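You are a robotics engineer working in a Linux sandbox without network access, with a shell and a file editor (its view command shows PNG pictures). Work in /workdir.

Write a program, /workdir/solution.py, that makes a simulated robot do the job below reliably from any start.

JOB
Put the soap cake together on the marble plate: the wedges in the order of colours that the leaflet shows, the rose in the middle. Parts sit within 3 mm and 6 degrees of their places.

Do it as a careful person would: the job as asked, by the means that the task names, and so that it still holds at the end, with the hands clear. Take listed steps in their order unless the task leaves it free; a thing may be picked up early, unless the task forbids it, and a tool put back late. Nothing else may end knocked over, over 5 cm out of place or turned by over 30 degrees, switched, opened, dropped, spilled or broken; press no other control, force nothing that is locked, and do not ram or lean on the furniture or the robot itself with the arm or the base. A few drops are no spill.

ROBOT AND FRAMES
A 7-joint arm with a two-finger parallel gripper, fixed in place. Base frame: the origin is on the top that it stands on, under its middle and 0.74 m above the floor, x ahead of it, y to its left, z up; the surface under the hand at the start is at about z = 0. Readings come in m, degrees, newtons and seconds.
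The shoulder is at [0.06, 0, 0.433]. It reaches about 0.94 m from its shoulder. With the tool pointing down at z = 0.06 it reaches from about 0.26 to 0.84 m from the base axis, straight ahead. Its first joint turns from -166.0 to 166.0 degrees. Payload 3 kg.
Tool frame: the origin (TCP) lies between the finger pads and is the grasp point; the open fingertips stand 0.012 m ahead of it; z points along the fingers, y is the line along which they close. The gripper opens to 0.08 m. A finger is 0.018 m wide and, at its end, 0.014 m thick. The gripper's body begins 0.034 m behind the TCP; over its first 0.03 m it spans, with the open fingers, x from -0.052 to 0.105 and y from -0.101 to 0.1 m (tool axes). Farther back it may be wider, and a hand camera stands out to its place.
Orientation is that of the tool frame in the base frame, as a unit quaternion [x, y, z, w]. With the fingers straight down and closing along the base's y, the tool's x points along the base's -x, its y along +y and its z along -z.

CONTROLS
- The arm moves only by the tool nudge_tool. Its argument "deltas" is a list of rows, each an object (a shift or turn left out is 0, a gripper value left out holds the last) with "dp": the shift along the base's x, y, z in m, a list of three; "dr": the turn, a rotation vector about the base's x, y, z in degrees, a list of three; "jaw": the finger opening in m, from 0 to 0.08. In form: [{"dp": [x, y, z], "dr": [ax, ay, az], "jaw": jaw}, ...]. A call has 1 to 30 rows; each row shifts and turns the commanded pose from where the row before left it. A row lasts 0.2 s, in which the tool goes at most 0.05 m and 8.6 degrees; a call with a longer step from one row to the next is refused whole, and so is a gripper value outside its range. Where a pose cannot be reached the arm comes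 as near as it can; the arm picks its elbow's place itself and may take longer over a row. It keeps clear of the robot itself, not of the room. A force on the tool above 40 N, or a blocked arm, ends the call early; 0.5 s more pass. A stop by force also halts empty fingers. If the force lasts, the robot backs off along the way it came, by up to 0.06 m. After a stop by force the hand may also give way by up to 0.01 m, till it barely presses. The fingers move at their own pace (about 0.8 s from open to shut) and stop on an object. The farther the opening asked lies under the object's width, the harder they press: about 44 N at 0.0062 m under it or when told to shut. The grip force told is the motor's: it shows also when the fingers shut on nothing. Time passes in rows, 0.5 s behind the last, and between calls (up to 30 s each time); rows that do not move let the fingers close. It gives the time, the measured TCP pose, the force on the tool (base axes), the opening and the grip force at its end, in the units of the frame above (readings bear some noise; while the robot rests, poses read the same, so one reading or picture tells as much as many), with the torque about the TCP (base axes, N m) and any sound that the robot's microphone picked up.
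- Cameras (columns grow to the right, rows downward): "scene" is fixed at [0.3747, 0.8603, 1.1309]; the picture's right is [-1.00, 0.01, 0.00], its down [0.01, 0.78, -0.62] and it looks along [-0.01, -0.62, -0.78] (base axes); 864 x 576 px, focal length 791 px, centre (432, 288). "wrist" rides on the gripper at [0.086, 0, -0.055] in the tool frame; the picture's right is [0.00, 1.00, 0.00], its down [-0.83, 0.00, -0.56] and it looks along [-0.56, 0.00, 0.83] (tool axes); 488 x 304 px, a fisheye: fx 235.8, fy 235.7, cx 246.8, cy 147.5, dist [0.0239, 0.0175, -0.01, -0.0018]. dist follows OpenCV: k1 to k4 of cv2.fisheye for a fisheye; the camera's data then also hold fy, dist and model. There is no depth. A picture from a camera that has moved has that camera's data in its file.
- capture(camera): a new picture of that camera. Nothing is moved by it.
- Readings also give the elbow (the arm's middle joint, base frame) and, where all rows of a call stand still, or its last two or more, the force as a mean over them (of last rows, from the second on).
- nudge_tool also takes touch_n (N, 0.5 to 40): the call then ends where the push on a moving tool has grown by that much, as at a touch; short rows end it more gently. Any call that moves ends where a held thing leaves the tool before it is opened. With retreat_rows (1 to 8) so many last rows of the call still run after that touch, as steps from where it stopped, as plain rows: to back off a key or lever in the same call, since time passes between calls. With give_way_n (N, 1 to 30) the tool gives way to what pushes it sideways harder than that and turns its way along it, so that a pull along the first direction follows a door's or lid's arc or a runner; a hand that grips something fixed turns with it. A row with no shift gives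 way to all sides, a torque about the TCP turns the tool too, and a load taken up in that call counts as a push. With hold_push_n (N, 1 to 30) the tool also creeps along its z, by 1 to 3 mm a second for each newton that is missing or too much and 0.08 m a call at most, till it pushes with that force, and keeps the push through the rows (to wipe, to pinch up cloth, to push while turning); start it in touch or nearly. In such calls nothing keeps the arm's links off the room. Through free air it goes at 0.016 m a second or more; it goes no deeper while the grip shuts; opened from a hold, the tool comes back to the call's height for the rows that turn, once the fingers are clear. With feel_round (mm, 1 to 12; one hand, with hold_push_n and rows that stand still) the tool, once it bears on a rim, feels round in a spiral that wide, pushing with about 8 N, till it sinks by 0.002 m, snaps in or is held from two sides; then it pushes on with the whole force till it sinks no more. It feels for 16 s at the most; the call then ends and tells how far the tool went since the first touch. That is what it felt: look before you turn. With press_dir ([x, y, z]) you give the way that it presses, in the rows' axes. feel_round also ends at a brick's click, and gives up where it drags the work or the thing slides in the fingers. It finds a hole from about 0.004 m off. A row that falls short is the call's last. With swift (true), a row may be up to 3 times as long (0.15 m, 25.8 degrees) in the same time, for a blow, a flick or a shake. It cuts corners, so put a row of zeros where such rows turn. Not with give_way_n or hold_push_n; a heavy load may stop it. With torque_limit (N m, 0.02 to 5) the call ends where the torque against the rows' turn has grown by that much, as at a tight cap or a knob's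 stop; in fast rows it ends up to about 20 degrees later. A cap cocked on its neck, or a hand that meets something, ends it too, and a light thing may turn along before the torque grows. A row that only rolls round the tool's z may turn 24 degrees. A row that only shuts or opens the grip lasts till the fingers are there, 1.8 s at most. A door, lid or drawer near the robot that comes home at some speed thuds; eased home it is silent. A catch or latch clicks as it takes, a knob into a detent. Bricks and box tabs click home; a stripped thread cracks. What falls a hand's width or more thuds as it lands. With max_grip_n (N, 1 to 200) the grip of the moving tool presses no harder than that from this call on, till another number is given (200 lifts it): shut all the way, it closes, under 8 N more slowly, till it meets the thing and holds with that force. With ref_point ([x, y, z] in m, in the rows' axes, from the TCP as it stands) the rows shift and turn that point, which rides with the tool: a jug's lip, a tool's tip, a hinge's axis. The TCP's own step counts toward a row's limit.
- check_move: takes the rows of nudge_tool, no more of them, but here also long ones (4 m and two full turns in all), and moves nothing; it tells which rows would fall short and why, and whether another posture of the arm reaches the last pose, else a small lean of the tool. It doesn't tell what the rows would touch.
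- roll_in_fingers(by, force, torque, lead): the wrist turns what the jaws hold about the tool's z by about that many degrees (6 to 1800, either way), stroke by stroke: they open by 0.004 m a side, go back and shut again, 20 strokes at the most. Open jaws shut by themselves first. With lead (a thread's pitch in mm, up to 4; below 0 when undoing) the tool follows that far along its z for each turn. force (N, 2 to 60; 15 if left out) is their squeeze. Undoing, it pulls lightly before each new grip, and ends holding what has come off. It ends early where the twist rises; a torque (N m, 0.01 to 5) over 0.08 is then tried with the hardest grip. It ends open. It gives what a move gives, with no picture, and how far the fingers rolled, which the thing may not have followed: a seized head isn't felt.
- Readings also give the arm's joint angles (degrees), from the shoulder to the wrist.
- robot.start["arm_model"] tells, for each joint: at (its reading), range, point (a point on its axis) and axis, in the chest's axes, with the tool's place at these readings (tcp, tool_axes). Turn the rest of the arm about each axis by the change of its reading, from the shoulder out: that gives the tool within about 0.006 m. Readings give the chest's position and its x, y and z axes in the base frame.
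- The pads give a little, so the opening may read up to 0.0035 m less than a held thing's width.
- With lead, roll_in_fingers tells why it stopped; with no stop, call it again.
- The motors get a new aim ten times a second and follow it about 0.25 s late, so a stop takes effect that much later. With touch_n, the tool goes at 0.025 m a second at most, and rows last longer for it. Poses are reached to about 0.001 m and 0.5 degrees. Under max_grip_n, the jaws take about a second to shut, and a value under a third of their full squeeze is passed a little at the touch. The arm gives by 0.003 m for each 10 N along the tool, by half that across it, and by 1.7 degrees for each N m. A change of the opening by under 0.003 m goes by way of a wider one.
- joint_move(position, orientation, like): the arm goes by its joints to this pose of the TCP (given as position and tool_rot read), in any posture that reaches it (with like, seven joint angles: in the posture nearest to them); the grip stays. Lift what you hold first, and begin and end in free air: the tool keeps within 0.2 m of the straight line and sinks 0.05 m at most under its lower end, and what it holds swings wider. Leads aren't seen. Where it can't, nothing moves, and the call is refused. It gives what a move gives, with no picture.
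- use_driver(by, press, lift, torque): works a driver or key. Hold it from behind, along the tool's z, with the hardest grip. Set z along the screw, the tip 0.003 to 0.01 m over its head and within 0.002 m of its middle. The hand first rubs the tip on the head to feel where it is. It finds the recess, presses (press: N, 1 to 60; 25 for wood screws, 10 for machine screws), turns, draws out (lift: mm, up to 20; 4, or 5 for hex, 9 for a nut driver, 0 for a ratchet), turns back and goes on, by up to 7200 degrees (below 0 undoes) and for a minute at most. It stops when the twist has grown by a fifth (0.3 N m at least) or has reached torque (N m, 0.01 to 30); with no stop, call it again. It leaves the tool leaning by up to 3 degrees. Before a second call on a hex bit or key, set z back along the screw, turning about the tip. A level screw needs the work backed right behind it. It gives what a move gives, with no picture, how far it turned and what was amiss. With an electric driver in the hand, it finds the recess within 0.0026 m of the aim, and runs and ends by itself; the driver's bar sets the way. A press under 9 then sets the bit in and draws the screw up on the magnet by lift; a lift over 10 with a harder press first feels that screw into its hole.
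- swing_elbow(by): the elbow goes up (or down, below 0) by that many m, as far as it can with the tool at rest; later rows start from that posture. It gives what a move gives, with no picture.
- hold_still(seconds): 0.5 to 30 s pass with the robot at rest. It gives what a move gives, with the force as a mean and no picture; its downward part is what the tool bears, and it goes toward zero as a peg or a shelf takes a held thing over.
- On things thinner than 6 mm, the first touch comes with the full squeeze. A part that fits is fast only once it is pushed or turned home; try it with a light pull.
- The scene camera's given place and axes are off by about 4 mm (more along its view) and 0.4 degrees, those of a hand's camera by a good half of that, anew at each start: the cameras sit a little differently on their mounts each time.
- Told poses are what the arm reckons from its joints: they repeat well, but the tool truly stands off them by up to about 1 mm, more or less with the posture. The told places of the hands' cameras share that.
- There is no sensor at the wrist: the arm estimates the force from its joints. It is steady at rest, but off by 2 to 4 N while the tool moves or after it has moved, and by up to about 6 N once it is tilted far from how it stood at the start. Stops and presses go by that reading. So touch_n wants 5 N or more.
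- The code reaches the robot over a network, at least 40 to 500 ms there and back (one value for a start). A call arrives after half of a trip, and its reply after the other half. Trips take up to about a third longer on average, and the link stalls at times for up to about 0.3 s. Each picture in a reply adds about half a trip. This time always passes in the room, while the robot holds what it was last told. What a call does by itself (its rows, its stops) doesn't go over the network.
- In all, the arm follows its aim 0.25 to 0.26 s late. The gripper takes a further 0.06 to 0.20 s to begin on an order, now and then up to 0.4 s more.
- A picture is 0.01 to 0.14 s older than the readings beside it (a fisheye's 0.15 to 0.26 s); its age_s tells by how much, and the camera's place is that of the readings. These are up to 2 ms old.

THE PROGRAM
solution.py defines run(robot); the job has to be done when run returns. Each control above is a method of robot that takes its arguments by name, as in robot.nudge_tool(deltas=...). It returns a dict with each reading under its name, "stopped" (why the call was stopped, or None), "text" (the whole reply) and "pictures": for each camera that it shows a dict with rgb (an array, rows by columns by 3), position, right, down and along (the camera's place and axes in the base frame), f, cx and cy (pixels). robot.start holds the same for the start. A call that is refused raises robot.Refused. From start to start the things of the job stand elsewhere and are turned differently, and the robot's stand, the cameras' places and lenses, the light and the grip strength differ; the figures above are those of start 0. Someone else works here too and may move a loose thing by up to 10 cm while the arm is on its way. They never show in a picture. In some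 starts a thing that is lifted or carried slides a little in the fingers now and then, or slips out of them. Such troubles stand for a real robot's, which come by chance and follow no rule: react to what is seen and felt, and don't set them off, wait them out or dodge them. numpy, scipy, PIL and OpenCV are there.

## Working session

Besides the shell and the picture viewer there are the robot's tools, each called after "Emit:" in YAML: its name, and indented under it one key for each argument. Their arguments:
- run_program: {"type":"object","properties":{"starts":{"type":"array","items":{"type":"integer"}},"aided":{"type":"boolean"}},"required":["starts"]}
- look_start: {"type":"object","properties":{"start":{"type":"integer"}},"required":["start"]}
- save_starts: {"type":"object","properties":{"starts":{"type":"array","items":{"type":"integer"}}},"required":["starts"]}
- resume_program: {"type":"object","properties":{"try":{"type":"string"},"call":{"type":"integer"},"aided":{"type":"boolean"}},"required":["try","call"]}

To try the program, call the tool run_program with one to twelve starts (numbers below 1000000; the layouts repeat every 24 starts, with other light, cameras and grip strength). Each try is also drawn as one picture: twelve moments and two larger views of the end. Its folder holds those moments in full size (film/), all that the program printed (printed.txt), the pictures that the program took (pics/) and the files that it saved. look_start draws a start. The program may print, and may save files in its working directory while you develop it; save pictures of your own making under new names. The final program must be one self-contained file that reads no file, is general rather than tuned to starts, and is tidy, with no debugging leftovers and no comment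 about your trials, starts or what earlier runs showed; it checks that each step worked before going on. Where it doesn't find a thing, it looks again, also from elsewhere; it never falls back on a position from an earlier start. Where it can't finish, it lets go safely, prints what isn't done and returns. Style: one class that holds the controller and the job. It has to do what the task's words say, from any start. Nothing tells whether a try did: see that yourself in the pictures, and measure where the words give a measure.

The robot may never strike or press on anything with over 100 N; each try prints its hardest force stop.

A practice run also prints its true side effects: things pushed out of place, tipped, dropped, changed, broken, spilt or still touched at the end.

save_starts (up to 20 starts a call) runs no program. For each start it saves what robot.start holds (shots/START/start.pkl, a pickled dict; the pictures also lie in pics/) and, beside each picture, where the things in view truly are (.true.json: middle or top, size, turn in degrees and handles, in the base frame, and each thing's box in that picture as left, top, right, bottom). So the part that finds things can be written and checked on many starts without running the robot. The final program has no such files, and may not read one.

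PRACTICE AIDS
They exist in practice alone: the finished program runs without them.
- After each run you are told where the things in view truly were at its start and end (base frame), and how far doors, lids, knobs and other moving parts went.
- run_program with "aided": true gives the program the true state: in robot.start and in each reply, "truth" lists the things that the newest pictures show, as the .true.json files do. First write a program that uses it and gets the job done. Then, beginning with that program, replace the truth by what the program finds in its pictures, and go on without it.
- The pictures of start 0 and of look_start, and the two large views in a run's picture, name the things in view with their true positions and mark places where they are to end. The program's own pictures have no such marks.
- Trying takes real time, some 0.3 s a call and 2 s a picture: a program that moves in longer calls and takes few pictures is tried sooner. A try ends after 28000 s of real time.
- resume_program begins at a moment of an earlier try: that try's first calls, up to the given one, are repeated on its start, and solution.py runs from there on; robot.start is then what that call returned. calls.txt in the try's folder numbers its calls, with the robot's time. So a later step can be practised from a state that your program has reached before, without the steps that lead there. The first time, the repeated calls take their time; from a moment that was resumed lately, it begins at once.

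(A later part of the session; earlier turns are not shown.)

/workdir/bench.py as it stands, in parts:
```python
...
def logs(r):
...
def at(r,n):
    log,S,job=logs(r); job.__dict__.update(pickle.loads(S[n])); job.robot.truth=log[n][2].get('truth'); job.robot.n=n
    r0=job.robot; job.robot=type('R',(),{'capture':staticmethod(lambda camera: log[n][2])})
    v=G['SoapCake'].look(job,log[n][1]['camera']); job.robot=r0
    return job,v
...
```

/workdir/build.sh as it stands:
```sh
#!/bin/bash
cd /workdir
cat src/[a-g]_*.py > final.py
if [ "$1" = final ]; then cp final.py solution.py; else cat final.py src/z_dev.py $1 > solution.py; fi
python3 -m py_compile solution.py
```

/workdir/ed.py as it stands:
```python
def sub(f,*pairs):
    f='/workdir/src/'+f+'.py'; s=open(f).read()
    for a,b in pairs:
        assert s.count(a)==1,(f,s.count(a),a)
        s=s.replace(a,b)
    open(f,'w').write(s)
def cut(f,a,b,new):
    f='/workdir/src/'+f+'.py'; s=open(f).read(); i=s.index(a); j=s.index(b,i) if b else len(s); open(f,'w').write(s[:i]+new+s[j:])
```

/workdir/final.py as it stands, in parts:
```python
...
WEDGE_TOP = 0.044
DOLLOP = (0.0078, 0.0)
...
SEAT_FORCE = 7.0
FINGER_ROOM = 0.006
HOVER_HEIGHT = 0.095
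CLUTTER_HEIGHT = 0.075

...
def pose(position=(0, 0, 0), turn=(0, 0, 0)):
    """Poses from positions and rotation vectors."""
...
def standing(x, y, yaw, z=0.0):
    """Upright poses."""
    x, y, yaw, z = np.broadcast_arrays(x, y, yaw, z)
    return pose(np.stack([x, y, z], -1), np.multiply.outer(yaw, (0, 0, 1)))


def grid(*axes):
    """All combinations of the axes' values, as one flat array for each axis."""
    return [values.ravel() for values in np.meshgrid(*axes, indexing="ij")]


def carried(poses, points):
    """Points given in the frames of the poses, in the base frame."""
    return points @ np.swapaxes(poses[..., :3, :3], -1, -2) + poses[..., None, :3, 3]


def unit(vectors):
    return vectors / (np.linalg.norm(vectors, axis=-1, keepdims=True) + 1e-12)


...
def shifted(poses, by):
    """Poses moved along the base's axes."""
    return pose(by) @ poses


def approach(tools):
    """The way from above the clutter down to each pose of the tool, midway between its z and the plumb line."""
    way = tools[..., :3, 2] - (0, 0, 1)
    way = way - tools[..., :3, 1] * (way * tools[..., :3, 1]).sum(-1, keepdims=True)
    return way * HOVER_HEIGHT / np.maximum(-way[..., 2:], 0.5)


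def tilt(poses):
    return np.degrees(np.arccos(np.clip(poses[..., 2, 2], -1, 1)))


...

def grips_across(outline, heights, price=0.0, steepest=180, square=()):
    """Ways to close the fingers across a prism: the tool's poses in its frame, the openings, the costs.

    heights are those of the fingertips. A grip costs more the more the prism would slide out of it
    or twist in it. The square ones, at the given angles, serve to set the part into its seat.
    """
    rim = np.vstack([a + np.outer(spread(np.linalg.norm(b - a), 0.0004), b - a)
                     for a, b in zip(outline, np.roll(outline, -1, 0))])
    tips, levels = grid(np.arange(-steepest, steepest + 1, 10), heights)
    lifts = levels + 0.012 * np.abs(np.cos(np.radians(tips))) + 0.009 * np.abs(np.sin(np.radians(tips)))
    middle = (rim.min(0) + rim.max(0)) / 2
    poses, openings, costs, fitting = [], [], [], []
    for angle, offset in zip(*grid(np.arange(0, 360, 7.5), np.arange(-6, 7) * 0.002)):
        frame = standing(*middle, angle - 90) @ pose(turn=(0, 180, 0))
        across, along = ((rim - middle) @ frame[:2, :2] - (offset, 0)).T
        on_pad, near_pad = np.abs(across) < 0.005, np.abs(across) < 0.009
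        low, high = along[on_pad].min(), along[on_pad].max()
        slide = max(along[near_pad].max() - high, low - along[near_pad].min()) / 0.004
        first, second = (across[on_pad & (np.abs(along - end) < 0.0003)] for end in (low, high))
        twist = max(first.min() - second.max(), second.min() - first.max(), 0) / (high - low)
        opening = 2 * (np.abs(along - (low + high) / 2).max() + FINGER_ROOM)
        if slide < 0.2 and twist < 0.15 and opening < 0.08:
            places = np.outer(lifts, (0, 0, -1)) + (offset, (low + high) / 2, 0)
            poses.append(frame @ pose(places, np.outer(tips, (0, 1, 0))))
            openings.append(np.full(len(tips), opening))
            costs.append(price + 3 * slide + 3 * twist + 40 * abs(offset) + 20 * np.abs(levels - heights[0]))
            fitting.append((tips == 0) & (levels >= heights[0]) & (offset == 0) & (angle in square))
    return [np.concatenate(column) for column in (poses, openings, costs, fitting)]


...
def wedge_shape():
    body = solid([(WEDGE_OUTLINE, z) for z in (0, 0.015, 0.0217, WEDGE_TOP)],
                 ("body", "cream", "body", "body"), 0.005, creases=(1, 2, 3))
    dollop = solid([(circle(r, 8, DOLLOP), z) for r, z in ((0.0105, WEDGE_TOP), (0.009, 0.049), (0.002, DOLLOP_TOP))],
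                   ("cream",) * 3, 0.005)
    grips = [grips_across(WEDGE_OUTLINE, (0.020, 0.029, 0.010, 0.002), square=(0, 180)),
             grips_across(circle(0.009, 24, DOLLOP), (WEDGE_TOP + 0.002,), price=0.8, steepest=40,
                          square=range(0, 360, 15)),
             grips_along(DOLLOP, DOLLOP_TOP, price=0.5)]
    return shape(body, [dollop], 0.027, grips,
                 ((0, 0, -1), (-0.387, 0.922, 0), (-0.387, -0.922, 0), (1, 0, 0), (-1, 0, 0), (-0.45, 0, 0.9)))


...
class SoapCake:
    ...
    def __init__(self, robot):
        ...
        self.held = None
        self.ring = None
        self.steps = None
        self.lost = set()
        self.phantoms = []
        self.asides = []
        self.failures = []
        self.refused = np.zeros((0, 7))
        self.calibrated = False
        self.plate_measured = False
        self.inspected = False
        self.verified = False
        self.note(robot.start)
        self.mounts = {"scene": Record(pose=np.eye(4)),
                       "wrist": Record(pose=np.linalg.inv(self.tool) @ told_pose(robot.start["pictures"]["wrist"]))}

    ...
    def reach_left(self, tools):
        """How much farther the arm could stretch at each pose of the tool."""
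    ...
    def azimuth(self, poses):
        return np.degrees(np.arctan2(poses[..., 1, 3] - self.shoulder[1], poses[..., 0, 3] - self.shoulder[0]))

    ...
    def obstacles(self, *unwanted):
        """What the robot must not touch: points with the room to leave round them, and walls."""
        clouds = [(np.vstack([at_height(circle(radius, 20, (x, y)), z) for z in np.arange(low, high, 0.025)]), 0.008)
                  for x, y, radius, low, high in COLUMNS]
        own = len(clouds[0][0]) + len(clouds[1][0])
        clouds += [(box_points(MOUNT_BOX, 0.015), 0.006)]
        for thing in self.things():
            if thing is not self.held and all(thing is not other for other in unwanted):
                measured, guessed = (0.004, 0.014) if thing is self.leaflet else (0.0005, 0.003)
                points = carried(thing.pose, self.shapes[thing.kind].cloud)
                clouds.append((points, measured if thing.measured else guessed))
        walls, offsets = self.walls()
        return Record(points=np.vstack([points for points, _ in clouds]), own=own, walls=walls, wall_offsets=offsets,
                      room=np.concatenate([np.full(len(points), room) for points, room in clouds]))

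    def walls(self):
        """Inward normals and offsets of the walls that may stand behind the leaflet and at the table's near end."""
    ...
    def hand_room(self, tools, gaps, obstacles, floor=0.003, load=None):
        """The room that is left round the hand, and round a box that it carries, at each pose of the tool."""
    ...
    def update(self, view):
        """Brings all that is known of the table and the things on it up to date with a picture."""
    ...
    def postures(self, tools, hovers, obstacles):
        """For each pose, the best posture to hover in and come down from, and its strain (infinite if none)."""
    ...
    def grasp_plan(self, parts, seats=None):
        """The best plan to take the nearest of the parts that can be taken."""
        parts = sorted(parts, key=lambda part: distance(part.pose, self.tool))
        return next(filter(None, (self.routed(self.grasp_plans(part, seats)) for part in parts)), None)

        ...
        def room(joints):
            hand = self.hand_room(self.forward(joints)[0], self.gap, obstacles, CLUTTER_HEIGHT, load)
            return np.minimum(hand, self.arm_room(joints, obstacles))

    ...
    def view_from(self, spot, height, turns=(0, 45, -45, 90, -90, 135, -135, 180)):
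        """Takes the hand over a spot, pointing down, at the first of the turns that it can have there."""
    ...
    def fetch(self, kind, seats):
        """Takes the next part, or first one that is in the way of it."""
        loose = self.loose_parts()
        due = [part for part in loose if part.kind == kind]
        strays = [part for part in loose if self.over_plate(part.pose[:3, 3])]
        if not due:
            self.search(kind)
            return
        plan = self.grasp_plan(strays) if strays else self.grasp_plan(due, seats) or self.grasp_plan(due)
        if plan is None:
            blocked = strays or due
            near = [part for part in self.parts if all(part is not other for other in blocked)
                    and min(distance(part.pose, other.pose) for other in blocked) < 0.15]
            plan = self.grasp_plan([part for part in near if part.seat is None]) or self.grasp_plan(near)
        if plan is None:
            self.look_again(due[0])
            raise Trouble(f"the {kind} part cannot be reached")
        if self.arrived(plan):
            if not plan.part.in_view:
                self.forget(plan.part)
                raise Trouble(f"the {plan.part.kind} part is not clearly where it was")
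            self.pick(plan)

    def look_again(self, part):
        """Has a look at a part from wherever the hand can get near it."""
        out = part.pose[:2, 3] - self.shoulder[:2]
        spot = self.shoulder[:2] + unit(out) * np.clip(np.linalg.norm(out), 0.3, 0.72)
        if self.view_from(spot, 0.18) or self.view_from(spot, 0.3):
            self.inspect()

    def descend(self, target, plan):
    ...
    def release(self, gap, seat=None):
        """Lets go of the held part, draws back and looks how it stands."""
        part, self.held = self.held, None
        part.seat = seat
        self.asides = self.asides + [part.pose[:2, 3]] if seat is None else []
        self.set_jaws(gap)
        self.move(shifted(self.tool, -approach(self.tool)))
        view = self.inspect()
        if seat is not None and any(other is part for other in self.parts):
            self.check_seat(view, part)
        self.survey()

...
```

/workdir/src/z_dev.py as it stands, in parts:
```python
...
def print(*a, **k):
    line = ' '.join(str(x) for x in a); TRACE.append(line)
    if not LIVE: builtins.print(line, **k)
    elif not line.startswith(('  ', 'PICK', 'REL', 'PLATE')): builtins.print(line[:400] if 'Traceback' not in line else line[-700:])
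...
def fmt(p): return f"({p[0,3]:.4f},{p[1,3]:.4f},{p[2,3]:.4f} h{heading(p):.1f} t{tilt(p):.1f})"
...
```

```bash
cd /workdir && cat runs/033_start14/trace.txt | cut -c1-200
```

```text
   [2] scene 2.8s +yellow +purple +yellow +pink +pink +rose +purple +black +black
PLATE [17] (0.5686,0.1673,-0.0000 h-138.1 t0.1) err[-0.4, 0.3, -0.0] -0.1d T0 leaflet True None
PICK [20] pink (0.4206,-0.0398,0.0001 h-158.5 t0.1) err[-0.4, 0.3, 0.1] -0.5d T0 tilt 0 seat=True open 0.060 q=[-4, 17, -1, 160, 3, 3, 60]
   gap 0.0476 in hand[-0.3, -0.0, 32.4]
   [31] wrist 0.5s held[-0.6, 0.0, 32.0] t0.3 err[0.0, 0.3, -0.2] -0.3d T0
   in 2 off [0.  0.2 0.4]
REL [35] pink (0.6033,0.1288,0.0164 h-47.8 t0.2) F=[0.7, -0.8, 2.2] clock 70.1
   seat pink 2 [0.94 0.95 0.59 0.94 0.55 0.54 0.58] err[0.4, -0.5, -0.0] -0.1d T0
Looking again: the pink part cannot be reached.
Looking again: the pink part cannot be reached.
Not done: these parts are not in their places: pink, purple, purple, yellow, yellow, black, black, rose.
END [('pink', [6]), ('purple', [3, 7]), ('yellow', [0, 4]), ('black', [1, 5]), ('rose', [8])] cpu 17 mount [ 86.8  -0.1 -55.4]
```

View /workdir/runs/032_start14/film.png

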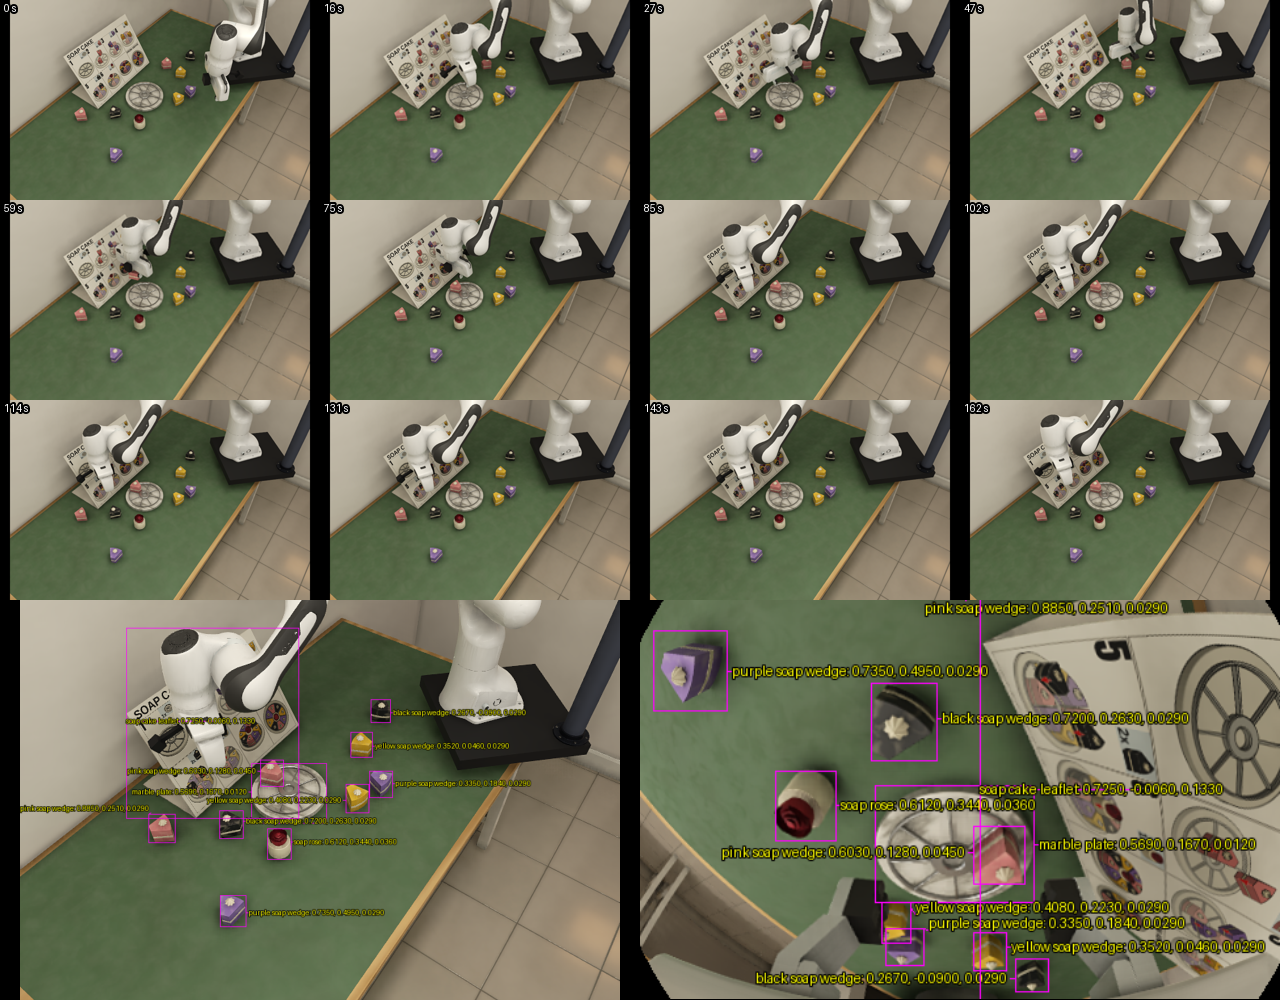

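```bash
cd /workdir && cat > t39.py <<'E'
from bench import *
r='033_start14'; log,S,job=logs(r); job.__dict__.update(pickle.loads(S[max(S)]))
part=[p for p in job.parts if p.kind=='pink' and p.seat is None][0]; print(fmt(part.pose),part.measured,'leaf',(np.linalg.inv(job.leaflet.pose)@part.pose)[:2,3],job.walls())
W,o=job.walls(); print('wall dist',part.pose[:2,3]@W.T-o, 'leaflet origin', job.leaflet.pose[:2,3]@W.T-o)
for P in (part.pose,standing(.885,.251,-162)):
    part.pose=P; grips,gaps,costs,fitting=job.shapes['pink'].grips; tools=P@grips
    u=(tilt(tools)>128)&(np.abs(tools[:,2,1])<.3); left=job.reach_left(tools); u&=left>0.0015; print('reachable',u.sum(),left[(tilt(tools)>128)].max())
    obs=job.obstacles(part); room=np.min([job.hand_room(shifted(tools[u],-s*approach(tools[u])),gaps[u],obs) for s in (0,.12,.25,.45,.7,1)],0)
    q,s=job.postures(tools[u],shifted(tools[u],-approach(tools[u])),obs)
    o0=Record(**{**obs.__dict__,'wall_offsets':obs.wall_offsets-1}); room0=np.min([job.hand_room(shifted(tools[u],-s*approach(tools[u])),gaps[u],o0) for s in (0,.12,.25,.45,.7,1)],0)
    for i in np.argsort(-room)[:14]:
        t=tools[u][i]; print(f"room {room[i]*1e3:.1f} nowall {room0[i]*1e3:.1f} left {left[u][i]*1e3:.1f} gap {gaps[u][i]:.3f} tilt {180-tilt(t):.0f} z {t[2,3]:.3f} closing {(np.degrees(np.arctan2(t[1,1],t[0,1]))-job.azimuth(t))%360:.0f} strain {s[i]:.0f}")
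E
python3 t39.py
```

```text
bash:  7151 Killed                     python3 t39.py
```

```bash
cd /workdir && cat > t39.py <<'E'
from bench import *
r='033_start14'; log,S,job=logs(r); job.__dict__.update(pickle.loads(S[max(S)]))
part=[p for p in job.parts if p.kind=='pink' and p.seat is None][0]; print(fmt(part.pose),part.measured,'leaf',(np.linalg.inv(job.leaflet.pose)@part.pose)[:2,3],job.walls())
W,o=job.walls(); print('wall dist',part.pose[:2,3]@W.T-o, 'leaflet origin', job.leaflet.pose[:2,3]@W.T-o,flush=True)
def hr(t,g,obs): return np.concatenate([np.min([job.hand_room(shifted(t[i:i+100],-s*approach(t[i:i+100])),g[i:i+100],obs) for s in (0,.25,.7,1)],0) for i in range(0,len(t),100)])
for P in (part.pose,standing(.885,.251,-162)):
    part.pose=P; grips,gaps,costs,fitting=job.shapes['pink'].grips; tools=P@grips
    u=(tilt(tools)>128)&(np.abs(tools[:,2,1])<.3); left=job.reach_left(tools); u&=left>0.0015; print('reachable',u.sum(),left[(tilt(tools)>128)].max(),flush=True)
    obs=job.obstacles(part); room=hr(tools[u],gaps[u],obs)
    o0=Record(**{**obs.__dict__,'wall_offsets':obs.wall_offsets-1}); room0=hr(tools[u],gaps[u],o0)
    for i in np.argsort(-room)[:10]:
        t=tools[u][i]; s=job.postures(t[None],shifted(t,-approach(t))[None],obs)[1][0]; print(f"room {room[i]*1e3:.1f} nowall {room0[i]*1e3:.1f} left {left[u][i]*1e3:.1f} gap {gaps[u][i]:.3f} tilt {180-tilt(t):.0f} z {t[2,3]:.3f} closing {(np.degrees(np.arctan2(t[1,1],t[0,1]))-job.azimuth(t))%360:.0f} strain {s:.0f}")
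E
python3 t39.py
```

```text
(0.8855,0.2511,-0.0000 h-162.1 t0.0) False leaf [-0.29503033  0.02758506] (array([[-0.70710677,  0.70710679],
       [ 0.70710679,  0.70710677]]), array([-0.63225399, -0.3       ]))
wall dist [0.18370526 1.10367451] leaflet origin [0.2117851  0.80867259]
reachable 376 0.018630241233224765
room -1.5 nowall -1.5 left 6.4 gap 0.030 tilt 40 z 0.061 closing 53 strain 172
room -1.5 nowall -1.5 left 6.4 gap 0.030 tilt 40 z 0.061 closing 233 strain 109
room -2.8 nowall -2.8 left 5.0 gap 0.030 tilt 40 z 0.061 closing 53 strain 176
room -2.8 nowall -2.8 left 5.0 gap 0.030 tilt 40 z 0.061 closing 233 strain 112
room -4.1 nowall -4.1 left 3.6 gap 0.030 tilt 40 z 0.061 closing 53 strain 181
room -4.1 nowall -4.1 left 3.6 gap 0.030 tilt 40 z 0.061 closing 233 strain 114
room -5.4 nowall -5.4 left 2.1 gap 0.030 tilt 40 z 0.061 closing 53 strain 188
room -5.4 nowall -5.4 left 2.1 gap 0.030 tilt 40 z 0.061 closing 233 strain 127
room -9.5 nowall -9.5 left 11.9 gap 0.030 tilt 40 z 0.061 closing 241 strain 90
room -9.5 nowall -9.5 left 11.9 gap 0.030 tilt 40 z 0.061 closing 61 strain 158
reachable 402 0.01908249977308174
room -1.4 nowall -1.4 left 7.0 gap 0.030 tilt 40 z 0.061 closing 53 strain 170
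room -1.4 nowall -1.4 left 7.0 gap 0.030 tilt 40 z 0.061 closing 233 strain 108
room -2.7 nowall -2.7 left 5.6 gap 0.030 tilt 40 z 0.061 closing 53 strain 174
room -2.7 nowall -2.7 left 5.6 gap 0.030 tilt 40 z 0.061 closing 233 strain 111
room -4.0 nowall -4.0 left 4.1 gap 0.030 tilt 40 z 0.061 closing 53 strain 179
room -4.0 nowall -4.0 left 4.1 gap 0.030 tilt 40 z 0.061 closing 233 strain 113
room -5.3 nowall -5.3 left 2.7 gap 0.030 tilt 40 z 0.061 closing 54 strain 185
room -5.3 nowall -5.3 left 2.7 gap 0.030 tilt 40 z 0.061 closing 234 strain 119
room -9.4 nowall -9.4 left 12.5 gap 0.030 tilt 40 z 0.061 closing 61 strain 157
room -9.4 nowall -9.4 left 12.5 gap 0.030 tilt 40 z 0.061 closing 241 strain 89
```

```bash
cd /workdir && cat > t40.py <<'E'
from bench import *
r='033_start14'; log,S,job=logs(r); job.__dict__.update(pickle.loads(S[max(S)]))
part=[p for p in job.parts if p.kind=='pink' and p.seat is None][0]; part.pose=standing(.885,.251,-162)
obs=job.obstacles(part); az=job.azimuth(part.pose); D=carried(part.pose,np.array([[*DOLLOP,0]]))[0]
print('rows: tip; cols: twist; cell: reach-left/room at grasp/room on approach')
tw=np.arange(-60,1,7.5); print('   ',*[f'{t:14.1f}' for t in tw])
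for tip in (30,35,40,45,50,55,60,65):
    z=WEDGE_TOP+.002+.012*np.cos(np.radians(tip))+.009*np.sin(np.radians(tip))
    t=standing(D[0],D[1],az+tw,z)@pose(turn=(180,0,0))@pose(turn=(0,tip,0))
    out=[]
    for T in (t,t@pose(turn=(0,0,180))):
        left=job.reach_left(T); r0=job.hand_room(T,.03,obs); r1=np.min([job.hand_room(shifted(T,-s*approach(T)),.03,obs) for s in (.12,.25,.45,.7,1)],0)
        out.append((left,r0,r1))
    print(tip,*[f"{a*1e3:5.0f}/{b*1e3:3.0f}/{c*1e3:3.0f} " for a,b,c in zip(*out[0])], t[0,:3,2].round(2))
    print('  ',*[f"{a*1e3:5.0f}/{b*1e3:3.0f}/{c*1e3:3.0f} " for a,b,c in zip(*out[1])])
E
python3 t40.py; grep -h "PICK" runs/0[23]*/trace.txt | grep -E "open 0.030" | cut -c1-170 | head -30
```

```text
rows: tip; cols: twist; cell: reach-left/room at grasp/room on approach
             -60.0          -52.5          -45.0          -37.5          -30.0          -22.5          -15.0           -7.5            0.0
30   -31/ 13/ 22    -22/  5/ 10    -15/ -1/  3     -9/ -7/ -4     -4/-12/ -8     -0/-15/-13      2/-18/-17      4/-22/-16      4/-27/-20  [ 0.37 -0.34 -0.87]
     -31/ 13/ 22    -22/  5/ 10    -15/ -1/  3     -9/ -7/ -4     -4/-12/ -8     -0/-15/-13      2/-18/-17      4/-22/-16      4/-27/-20 
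35   -28/ 15/ 24    -19/  7/ 12    -10/  1/  6     -4/ -6/ -2      2/-12/ -8      5/-15/-12      7/-13/-17      9/-21/-15      9/-27/-20  [ 0.42 -0.39 -0.82]
     -28/ 15/ 24    -19/  7/ 12    -10/  1/  6     -4/ -6/ -2      2/-12/ -8      5/-15/-12      7/-13/-17      9/-21/-15      9/-27/-20 
40   -27/ 18/ 25    -16/  9/ 15     -7/  3/  8      0/ -5/  0      5/-12/ -8      9/-15/-12     11/-13/-17     11/-19/-16     12/-26/-20  [ 0.47 -0.44 -0.77]
     -27/ 17/ 25    -16/  9/ 15     -7/  3/  8      0/ -5/  0      5/-12/ -8      9/-15/-12     11/-13/-17     11/-19/-16     12/-26/-20 
45   -26/ 22/ 29    -14/ 12/ 19     -4/  5/  9      3/ -4/  3      8/-12/ -6     11/-15/-12     12/-13/-16     12/-19/-17     12/-26/-20  [ 0.52 -0.48 -0.71]
     -26/  8/ 19    -14/  8/ 19     -4/  5/  9      3/ -4/  3      8/-12/ -6     11/-15/-12     12/-13/-16     12/-19/-17     12/-26/-20 
50   -25/ 25/ 30    -13/ 15/ 21     -2/  5/ 12      5/ -3/  4     10/-12/ -5     12/-16/-12     12/-16/-15     11/-19/-16     10/-26/-20  [ 0.56 -0.52 -0.64]
     -25/ -1/ 10    -13/ -1/ 10     -2/ -1/ 10      5/ -3/ -2     10/-12/ -5     12/-16/-12     12/-16/-15     11/-19/-16     10/-26/-20 
55   -26/ 29/ 30    -12/ 17/ 25     -2/  6/ 15      6/ -2/  5     11/-11/ -3     12/-15/-10     10/-16/-15      8/-22/-16      6/-26/-25  [ 0.6  -0.56 -0.57]
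     -26/ -9/  2    -12/ -9/  2     -2/ -9/  2      6/ -9/ -5     11/-11/ -6     12/-15/-10     10/-16/-15      8/-22/-16      6/-26/-25 
60   -28/ 25/ 30    -13/ 19/ 28     -2/  8/ 16      6/ -3/  7     11/ -9/ -4     12/-15/-10      9/-15/-15      3/-22/-16     -1/-27/-26  [ 0.63 -0.59 -0.5 ]
     -28/-17/ -6    -13/-17/ -6     -2/-17/ -6      6/-17/ -6     11/-17/ -6     12/-17/-10      9/-17/-15      3/-22/-16     -1/-27/-26 
65   -30/ 15/ 22    -15/ 15/ 27     -3/  6/ 14      6/ -5/  7     11/ -9/ -5     11/-15/-10      8/-16/-16      0/-23/-17     -9/-32/-25  [ 0.66 -0.62 -0.42]
     -30/-25/-13    -15/-25/-13     -3/-25/-13      6/-25/-13     11/-25/-13     11/-25/-13      8/-25/-16      0/-25/-17     -9/-32/-25 
PICK [99] pink (0.5148,-0.0710,0.0178 h133.1 t90.0) err[-0.3, 0.2, -0.2] 0.1d T90 tilt 50 seat=False open 0.030 q=[-45, 23, 11, 150, 102, 44, -1]
PICK [110] pink (0.5209,-0.0654,0.0180 h133.4 t90.0) err[-0.2, -0.3, -0.0] 0.4d T90 tilt 50 seat=False open 0.030 q=[-44, 21, 10, 151, 101, 45, 0]
PICK [183] black (0.9057,0.1558,-0.0001 h3.6 t0.0) err[0.7, 0.8, -0.1] 0.6d T0 tilt 40 seat=False open 0.030 q=[14, 64, -7, 76, -16, 1, -153]
PICK [109] purple (0.1006,0.5201,0.0001 h-179.6 t0.0) err[-0.4, 0.1, 0.1] -0.6d T0 tilt 0 seat=True open 0.030 q=[84, 25, 2, 132, -3, 23, -47]
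PICK [181] yellow (0.0993,0.5202,0.0002 h-90.3 t0.1) err[0.3, 0.2, 0.2] -0.3d T0 tilt 0 seat=True open 0.030 q=[85, 25, 0, 134, 0, 22, 86]
PICK [396] black (0.2403,-0.1533,-0.0000 h-45.5 t0.0) err[0.3, 0.7, -0.0] 0.5d T0 tilt 0 seat=True open 0.030 q=[-15, 16, -38, 156, -135, -14, -124]
PICK [451] black (0.5591,0.0988,0.0275 h127.2 t9.7) err[-4.1, -7.3, -13.9] 13.2d T48 tilt 2 seat=False open 0.030 q=[8, 22, 3, 132, -2, 26, -161]
PICK [111] purple (0.1004,0.5208,-0.0003 h-180.0 t0.0) err[-0.6, 0.8, -0.3] 0.0d T0 tilt 0 seat=True open 0.030 q=[83, 26, 3, 132, -3, 22, -47]
PICK [185] yellow (0.3096,0.4595,0.0003 h-90.6 t0.0) err[-1.5, 0.5, 0.3] 0.4d T0 tilt 0 seat=True open 0.030 q=[59, 25, 2, 133, -2, 22, 63]
PICK [178] black (0.9054,0.1549,0.0000 h3.3 t0.0) err[0.4, -0.1, 0.0] 0.3d T0 tilt 40 seat=False open 0.030 q=[14, 64, -7, 76, -16, 1, -155]
PICK [43] pink (0.6142,0.6567,0.0004 h-88.8 t0.0) err[1.2, 0.7, 0.4] 0.2d T0 tilt 40 seat=False open 0.030 q=[50, 62, -2, 79, -13, -1, -165]
PICK [111] purple (0.0998,0.5208,-0.0003 h-180.0 t0.0) err[-1.2, 0.8, -0.3] 0.0d T0 tilt 0 seat=True open 0.030 q=[84, 26, 3, 132, -3, 22, -46]
PICK [183] yellow (0.3106,0.4603,0.0000 h-90.2 t0.0) err[-0.4, 0.3, 0.0] -0.2d T0 tilt 0 seat=True open 0.030 q=[62, 25, -1, 133, 1, 22, 61]
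PICK [217] black (0.9052,0.1558,-0.0006 h2.3 t0.0) err[0.2, 0.8, -0.6] -0.7d T0 tilt 40 seat=False open 0.030 q=[8, 64, -1, 73, -40, 4, 44]
PICK [112] purple (0.0997,0.5200,-0.0001 h180.0 t0.0) err[-0.3, 1.0, -0.1] -0.0d T0 tilt 0 seat=True open 0.030 q=[83, 25, 3, 132, -3, 23, -46]
PICK [185] yellow (0.3095,0.4601,0.0004 h-90.2 t0.1) err[0.5, 0.1, 0.4] -0.2d T0 tilt 0 seat=True open 0.030 q=[62, 25, 0, 133, 1, 22, 60]
```

```bash
cd /workdir && PYTHONPATH=/workdir python3 - <<'E'
from ed import *
sub('a_head',
("def grips_across(outline, heights, price=0.0, steepest=180, square=()):","def grips_across(outline, heights, price=0.0, steepest=180, square=(), step=7.5):"),
("grid(np.arange(0, 360, 7.5), np.arange(-6, 7) * 0.002)","grid(np.arange(0, 360, step), np.arange(-6, 7) * 0.002)"),
("""price=0.8, steepest=40,
                          square=range(0, 360, 15)),""","""price=0.8, steepest=50,
                          square=range(0, 360, 15), step=3.75),"""),
("FINGER_ROOM = 0.006\n","FINGER_ROOM = 0.006\nLEAFLET_ROOM = 0.004\n"))
sub('b_class',("        self.calibrated = False\n","        self.leaflet_room = LEAFLET_ROOM\n        self.calibrated = False\n"))
sub('c_kin',
("""                measured, guessed = (0.004, 0.014) if thing is self.leaflet else (0.0005, 0.003)
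                points = carried(thing.pose, self.shapes[thing.kind].cloud)
                clouds.append((points, measured if thing.measured else guessed))
""","""                room, doubt = (self.leaflet_room, 0.01) if thing is self.leaflet else (0.0005, 0.0025)
                clouds.append((carried(thing.pose, self.shapes[thing.kind].cloud), room + doubt * (not thing.measured)))
"""))
sub('g_job',
("""        if plan is None:
            self.look_again(due[0])
""","""        if plan is None:
            self.look_again(due[0])
            self.leaflet_room = max(self.leaflet_room - LEAFLET_ROOM, -2 * LEAFLET_ROOM)
"""),
('''        """Takes the next part, or first one that is in the way of it."""
''','''        """Takes the next part, or first one that is in the way of it.

        Each time that no way is found, the boxes that stand for the hand may come nearer to the leaflet.
        """
'''),
("""        spot = self.shoulder[:2] + unit(out) * np.clip(np.linalg.norm(out), 0.3, 0.72)
        if self.view_from(spot, 0.18) or self.view_from(spot, 0.3):
""","""        spot = self.shoulder[:2] + unit(out) * np.clip(np.linalg.norm(out), 0.3, 0.72)
        turns = np.array((0, 45, -45, 90, -90)) + 180 * (np.linalg.norm(out) > 0.72)
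        if self.view_from(spot, 0.18, turns) or self.view_from(spot, 0.3, turns):
"""),
("""        part.seat = seat
        self.asides""","""        part.seat, self.leaflet_room = seat, LEAFLET_ROOM
        self.asides"""))
E
sed -i 's/^    log,S,job=logs(r); job.__dict__.update(pickle.loads(S\[n\]));/&/' bench.py; ./build.sh; python3 lint.py; cat > t41.py <<'E'
import time
from bench import *
r='033_start14'; log,S,job=logs(r); job.__dict__.update(pickle.loads(S[max(S)]))
part=[p for p in job.parts if p.kind=='pink' and p.seat is None][0]; print(len(job.shapes['pink'].grips[0]))
for room in (0.004,0,-0.004,-0.008):
    job.leaflet_room=room; t=time.time(); p=job.grasp_plan([part])
    print(room, p and (fmt(p.tool),job.reach_left(p.tool[None]).round(4),p.joints.round(),p.gap,len(p.stops)),round(time.time()-t,1))
E
python3 t41.py
```

```text
unused def __init__
1690 lines
43936
0.004 ('(0.8780,0.2487,0.0606 h-23.3 t130.0)', array([0.0022]), array([  57.,   80.,  -52.,   74.,   12.,   15., -115.]), np.float64(0.029935850154041804), 4) 0.6
0 ('(0.8762,0.2494,0.0606 h-19.6 t130.0)', array([0.0068]), array([ 33.,  64., -19.,  72., -62.,  21., -76.]), np.float64(0.029846007504728586), 2) 0.5
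-0.004 ('(0.8761,0.2493,0.0606 h-15.8 t130.0)', array([0.0094]), array([  57.,   79.,  -50.,   78.,   21.,    6., -131.]), np.float64(0.029935850154041804), 3) 0.4
-0.008 ('(0.8780,0.2487,0.0610 h-15.9 t140.0)', array([0.0033]), array([  43.,   69.,  -34.,   73.,    0.,   15., -127.]), np.float64(0.029935850154041804), 2) 0.6
```

```bash
cd /workdir && ls && cat build.sh && wc -l src/*.py
```

```text
__pycache__
bench.py
build.sh
data.py
drop.py
drops1.py
drops2.py
e1.py
ed.py
explib.py
final.py
g1.py
g2.py
kin0.py
lint.py
m10.npy
mont.py
o1.txt
o2.txt
off1.py
off2.py
off3.py
off4.py
old_final.py
pics
qs.npz
quick.py
replay.py
runs
shots
slides.py
solution.py
src
st3.pkl
start0
t1.py
t10.py
t11.py
t12.py
t13.py
t14.py
t15.py
t16.py
t17.py
t18.py
t19.py
t2.py
t20.py
t21.py
t22.py
t23.py
t24.py
t25.py
t26.py
t27.py
t28.py
t29.py
t3.py
t30.py
t31.py
t32.py
t33.py
t34.py
t35.py
t36.py
t37.py
t38.py
t39.py
t4.py
t40.py
t41.py
t5.py
t6.py
t7.py
t8.py
t9.py
v
vis0.py
#!/bin/bash
cd /workdir
cat src/[a-g]_*.py > final.py
if [ "$1" = final ]; then cp final.py solution.py; else cat final.py src/z_dev.py $1 > solution.py; fi
python3 -m py_compile solution.py
  464 src/a_head.py
   48 src/b_class.py
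  116 src/c_kin.py
  486 src/d_see.py
  183 src/e_plan.py
   71 src/f_move.py
  322 src/g_job.py
   83 src/z_dev.py
 1773 total
```

Emit:
run_program:
  starts: [14,38]
  aided: true

```text
start 14: the program ran to its end; ended at 589 s after 306 calls; force stops 0; side effects: none; picture: runs/034_start14/film.png
truly, at the start (base frame, m): marble plate middle [0.569, 0.167, 0.012], turned -138.0 degrees; pink soap wedge middle [0.421, -0.04, 0.029], turned -158.0 degrees; purple soap wedge middle [0.735, 0.495, 0.029], turned -113.0 degrees; yellow soap wedge middle [0.352, 0.046, 0.029], turned -41.0 degrees; black soap wedge middle [0.72, 0.263, 0.029], turned -18.0 degrees; pink soap wedge middle [0.885, 0.251, 0.029], turned -162.0 degrees; purple soap wedge middle [0.335, 0.184, 0.029], turned 136.0 degrees; yellow soap wedge middle [0.408, 0.223, 0.029], turned 118.0 degrees; black soap wedge middle [0.267, -0.09, 0.029], turned 70.0 degrees; soap rose middle [0.612, 0.344, 0.036], turned -167.0 degrees
truly, at the end (base frame, m): marble plate middle [0.568, 0.168, 0.012], turned -138.0 degrees; pink soap wedge middle [0.603, 0.128, 0.045], turned -48.0 degrees; purple soap wedge middle [0.516, 0.171, 0.045], turned 176.0 degrees; yellow soap wedge middle [0.529, 0.133, 0.045], turned -138.0 degrees; black soap wedge middle [0.572, 0.22, 0.045], turned 87.0 degrees; pink soap wedge middle [0.533, 0.206, 0.045], turned 131.0 degrees; purple soap wedge middle [0.62, 0.165, 0.045], turned -4.0 degrees; yellow soap wedge middle [0.607, 0.202, 0.045], turned 42.0 degrees; black soap wedge middle [0.565, 0.115, 0.045], turned -93.0 degrees; soap rose middle [0.568, 0.168, 0.052], turned -165.0 degrees; soap cake leaflet middle [0.725, -0.006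, 0.133], turned -135.0 degrees
Looking again: the fingers shut without the pink part.
The cake is put together.
END [] cpu 79 mount [ 87.   -0.1 -55.3]

start 38: the program ran to its end; ended at 503 s after 244 calls; force stops 0; side effects: none; picture: runs/034_start38/film.png
truly, at the start (base frame, m): marble plate middle [0.569, 0.167, 0.012], turned -138.0 degrees; pink soap wedge middle [0.421, -0.04, 0.029], turned -158.0 degrees; purple soap wedge middle [0.735, 0.495, 0.029], turned -113.0 degrees; yellow soap wedge middle [0.352, 0.046, 0.029], turned -41.0 degrees; black soap wedge middle [0.72, 0.262, 0.029], turned -18.0 degrees; pink soap wedge middle [0.885, 0.251, 0.029], turned -162.0 degrees; purple soap wedge middle [0.335, 0.184, 0.029], turned 136.0 degrees; yellow soap wedge middle [0.409, 0.223, 0.029], turned 118.0 degrees; black soap wedge middle [0.267, -0.09, 0.029], turned 70.0 degrees; soap rose middle [0.613, 0.344, 0.036], turned -167.0 degrees
truly, at the end (base frame, m): marble plate middle [0.569, 0.167, 0.012], turned -138.0 degrees; pink soap wedge middle [0.603, 0.128, 0.045], turned -48.0 degrees; purple soap wedge middle [0.735, 0.495, 0.029], turned -113.0 degrees; yellow soap wedge middle [0.352, 0.046, 0.029], turned -41.0 degrees; black soap wedge middle [0.721, 0.262, 0.029], turned -18.0 degrees; pink soap wedge middle [0.307, 0.316, 0.024], turned 29.0 degrees; purple soap wedge middle [0.335, 0.184, 0.029], turned 136.0 degrees; yellow soap wedge middle [0.409, 0.223, 0.029], turned 118.0 degrees; black soap wedge middle [0.267, -0.09, 0.029], turned 70.0 degrees; soap rose middle [0.613, 0.344, 0.036], turned -167.0 degrees
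Looking again: the fingers shut without the pink part.
Looking again: the part slipped out of the fingers.
Not done: these parts are not in their places: pink, purple, purple, yellow, yellow, black, black, rose.
END [('pink', [6]), ('purple', [3, 7]), ('yellow', [0, 4]), ('black', [1, 5]), ('rose', [8])] cpu 132 mount [ 84.4   0.7 -52.8]
```

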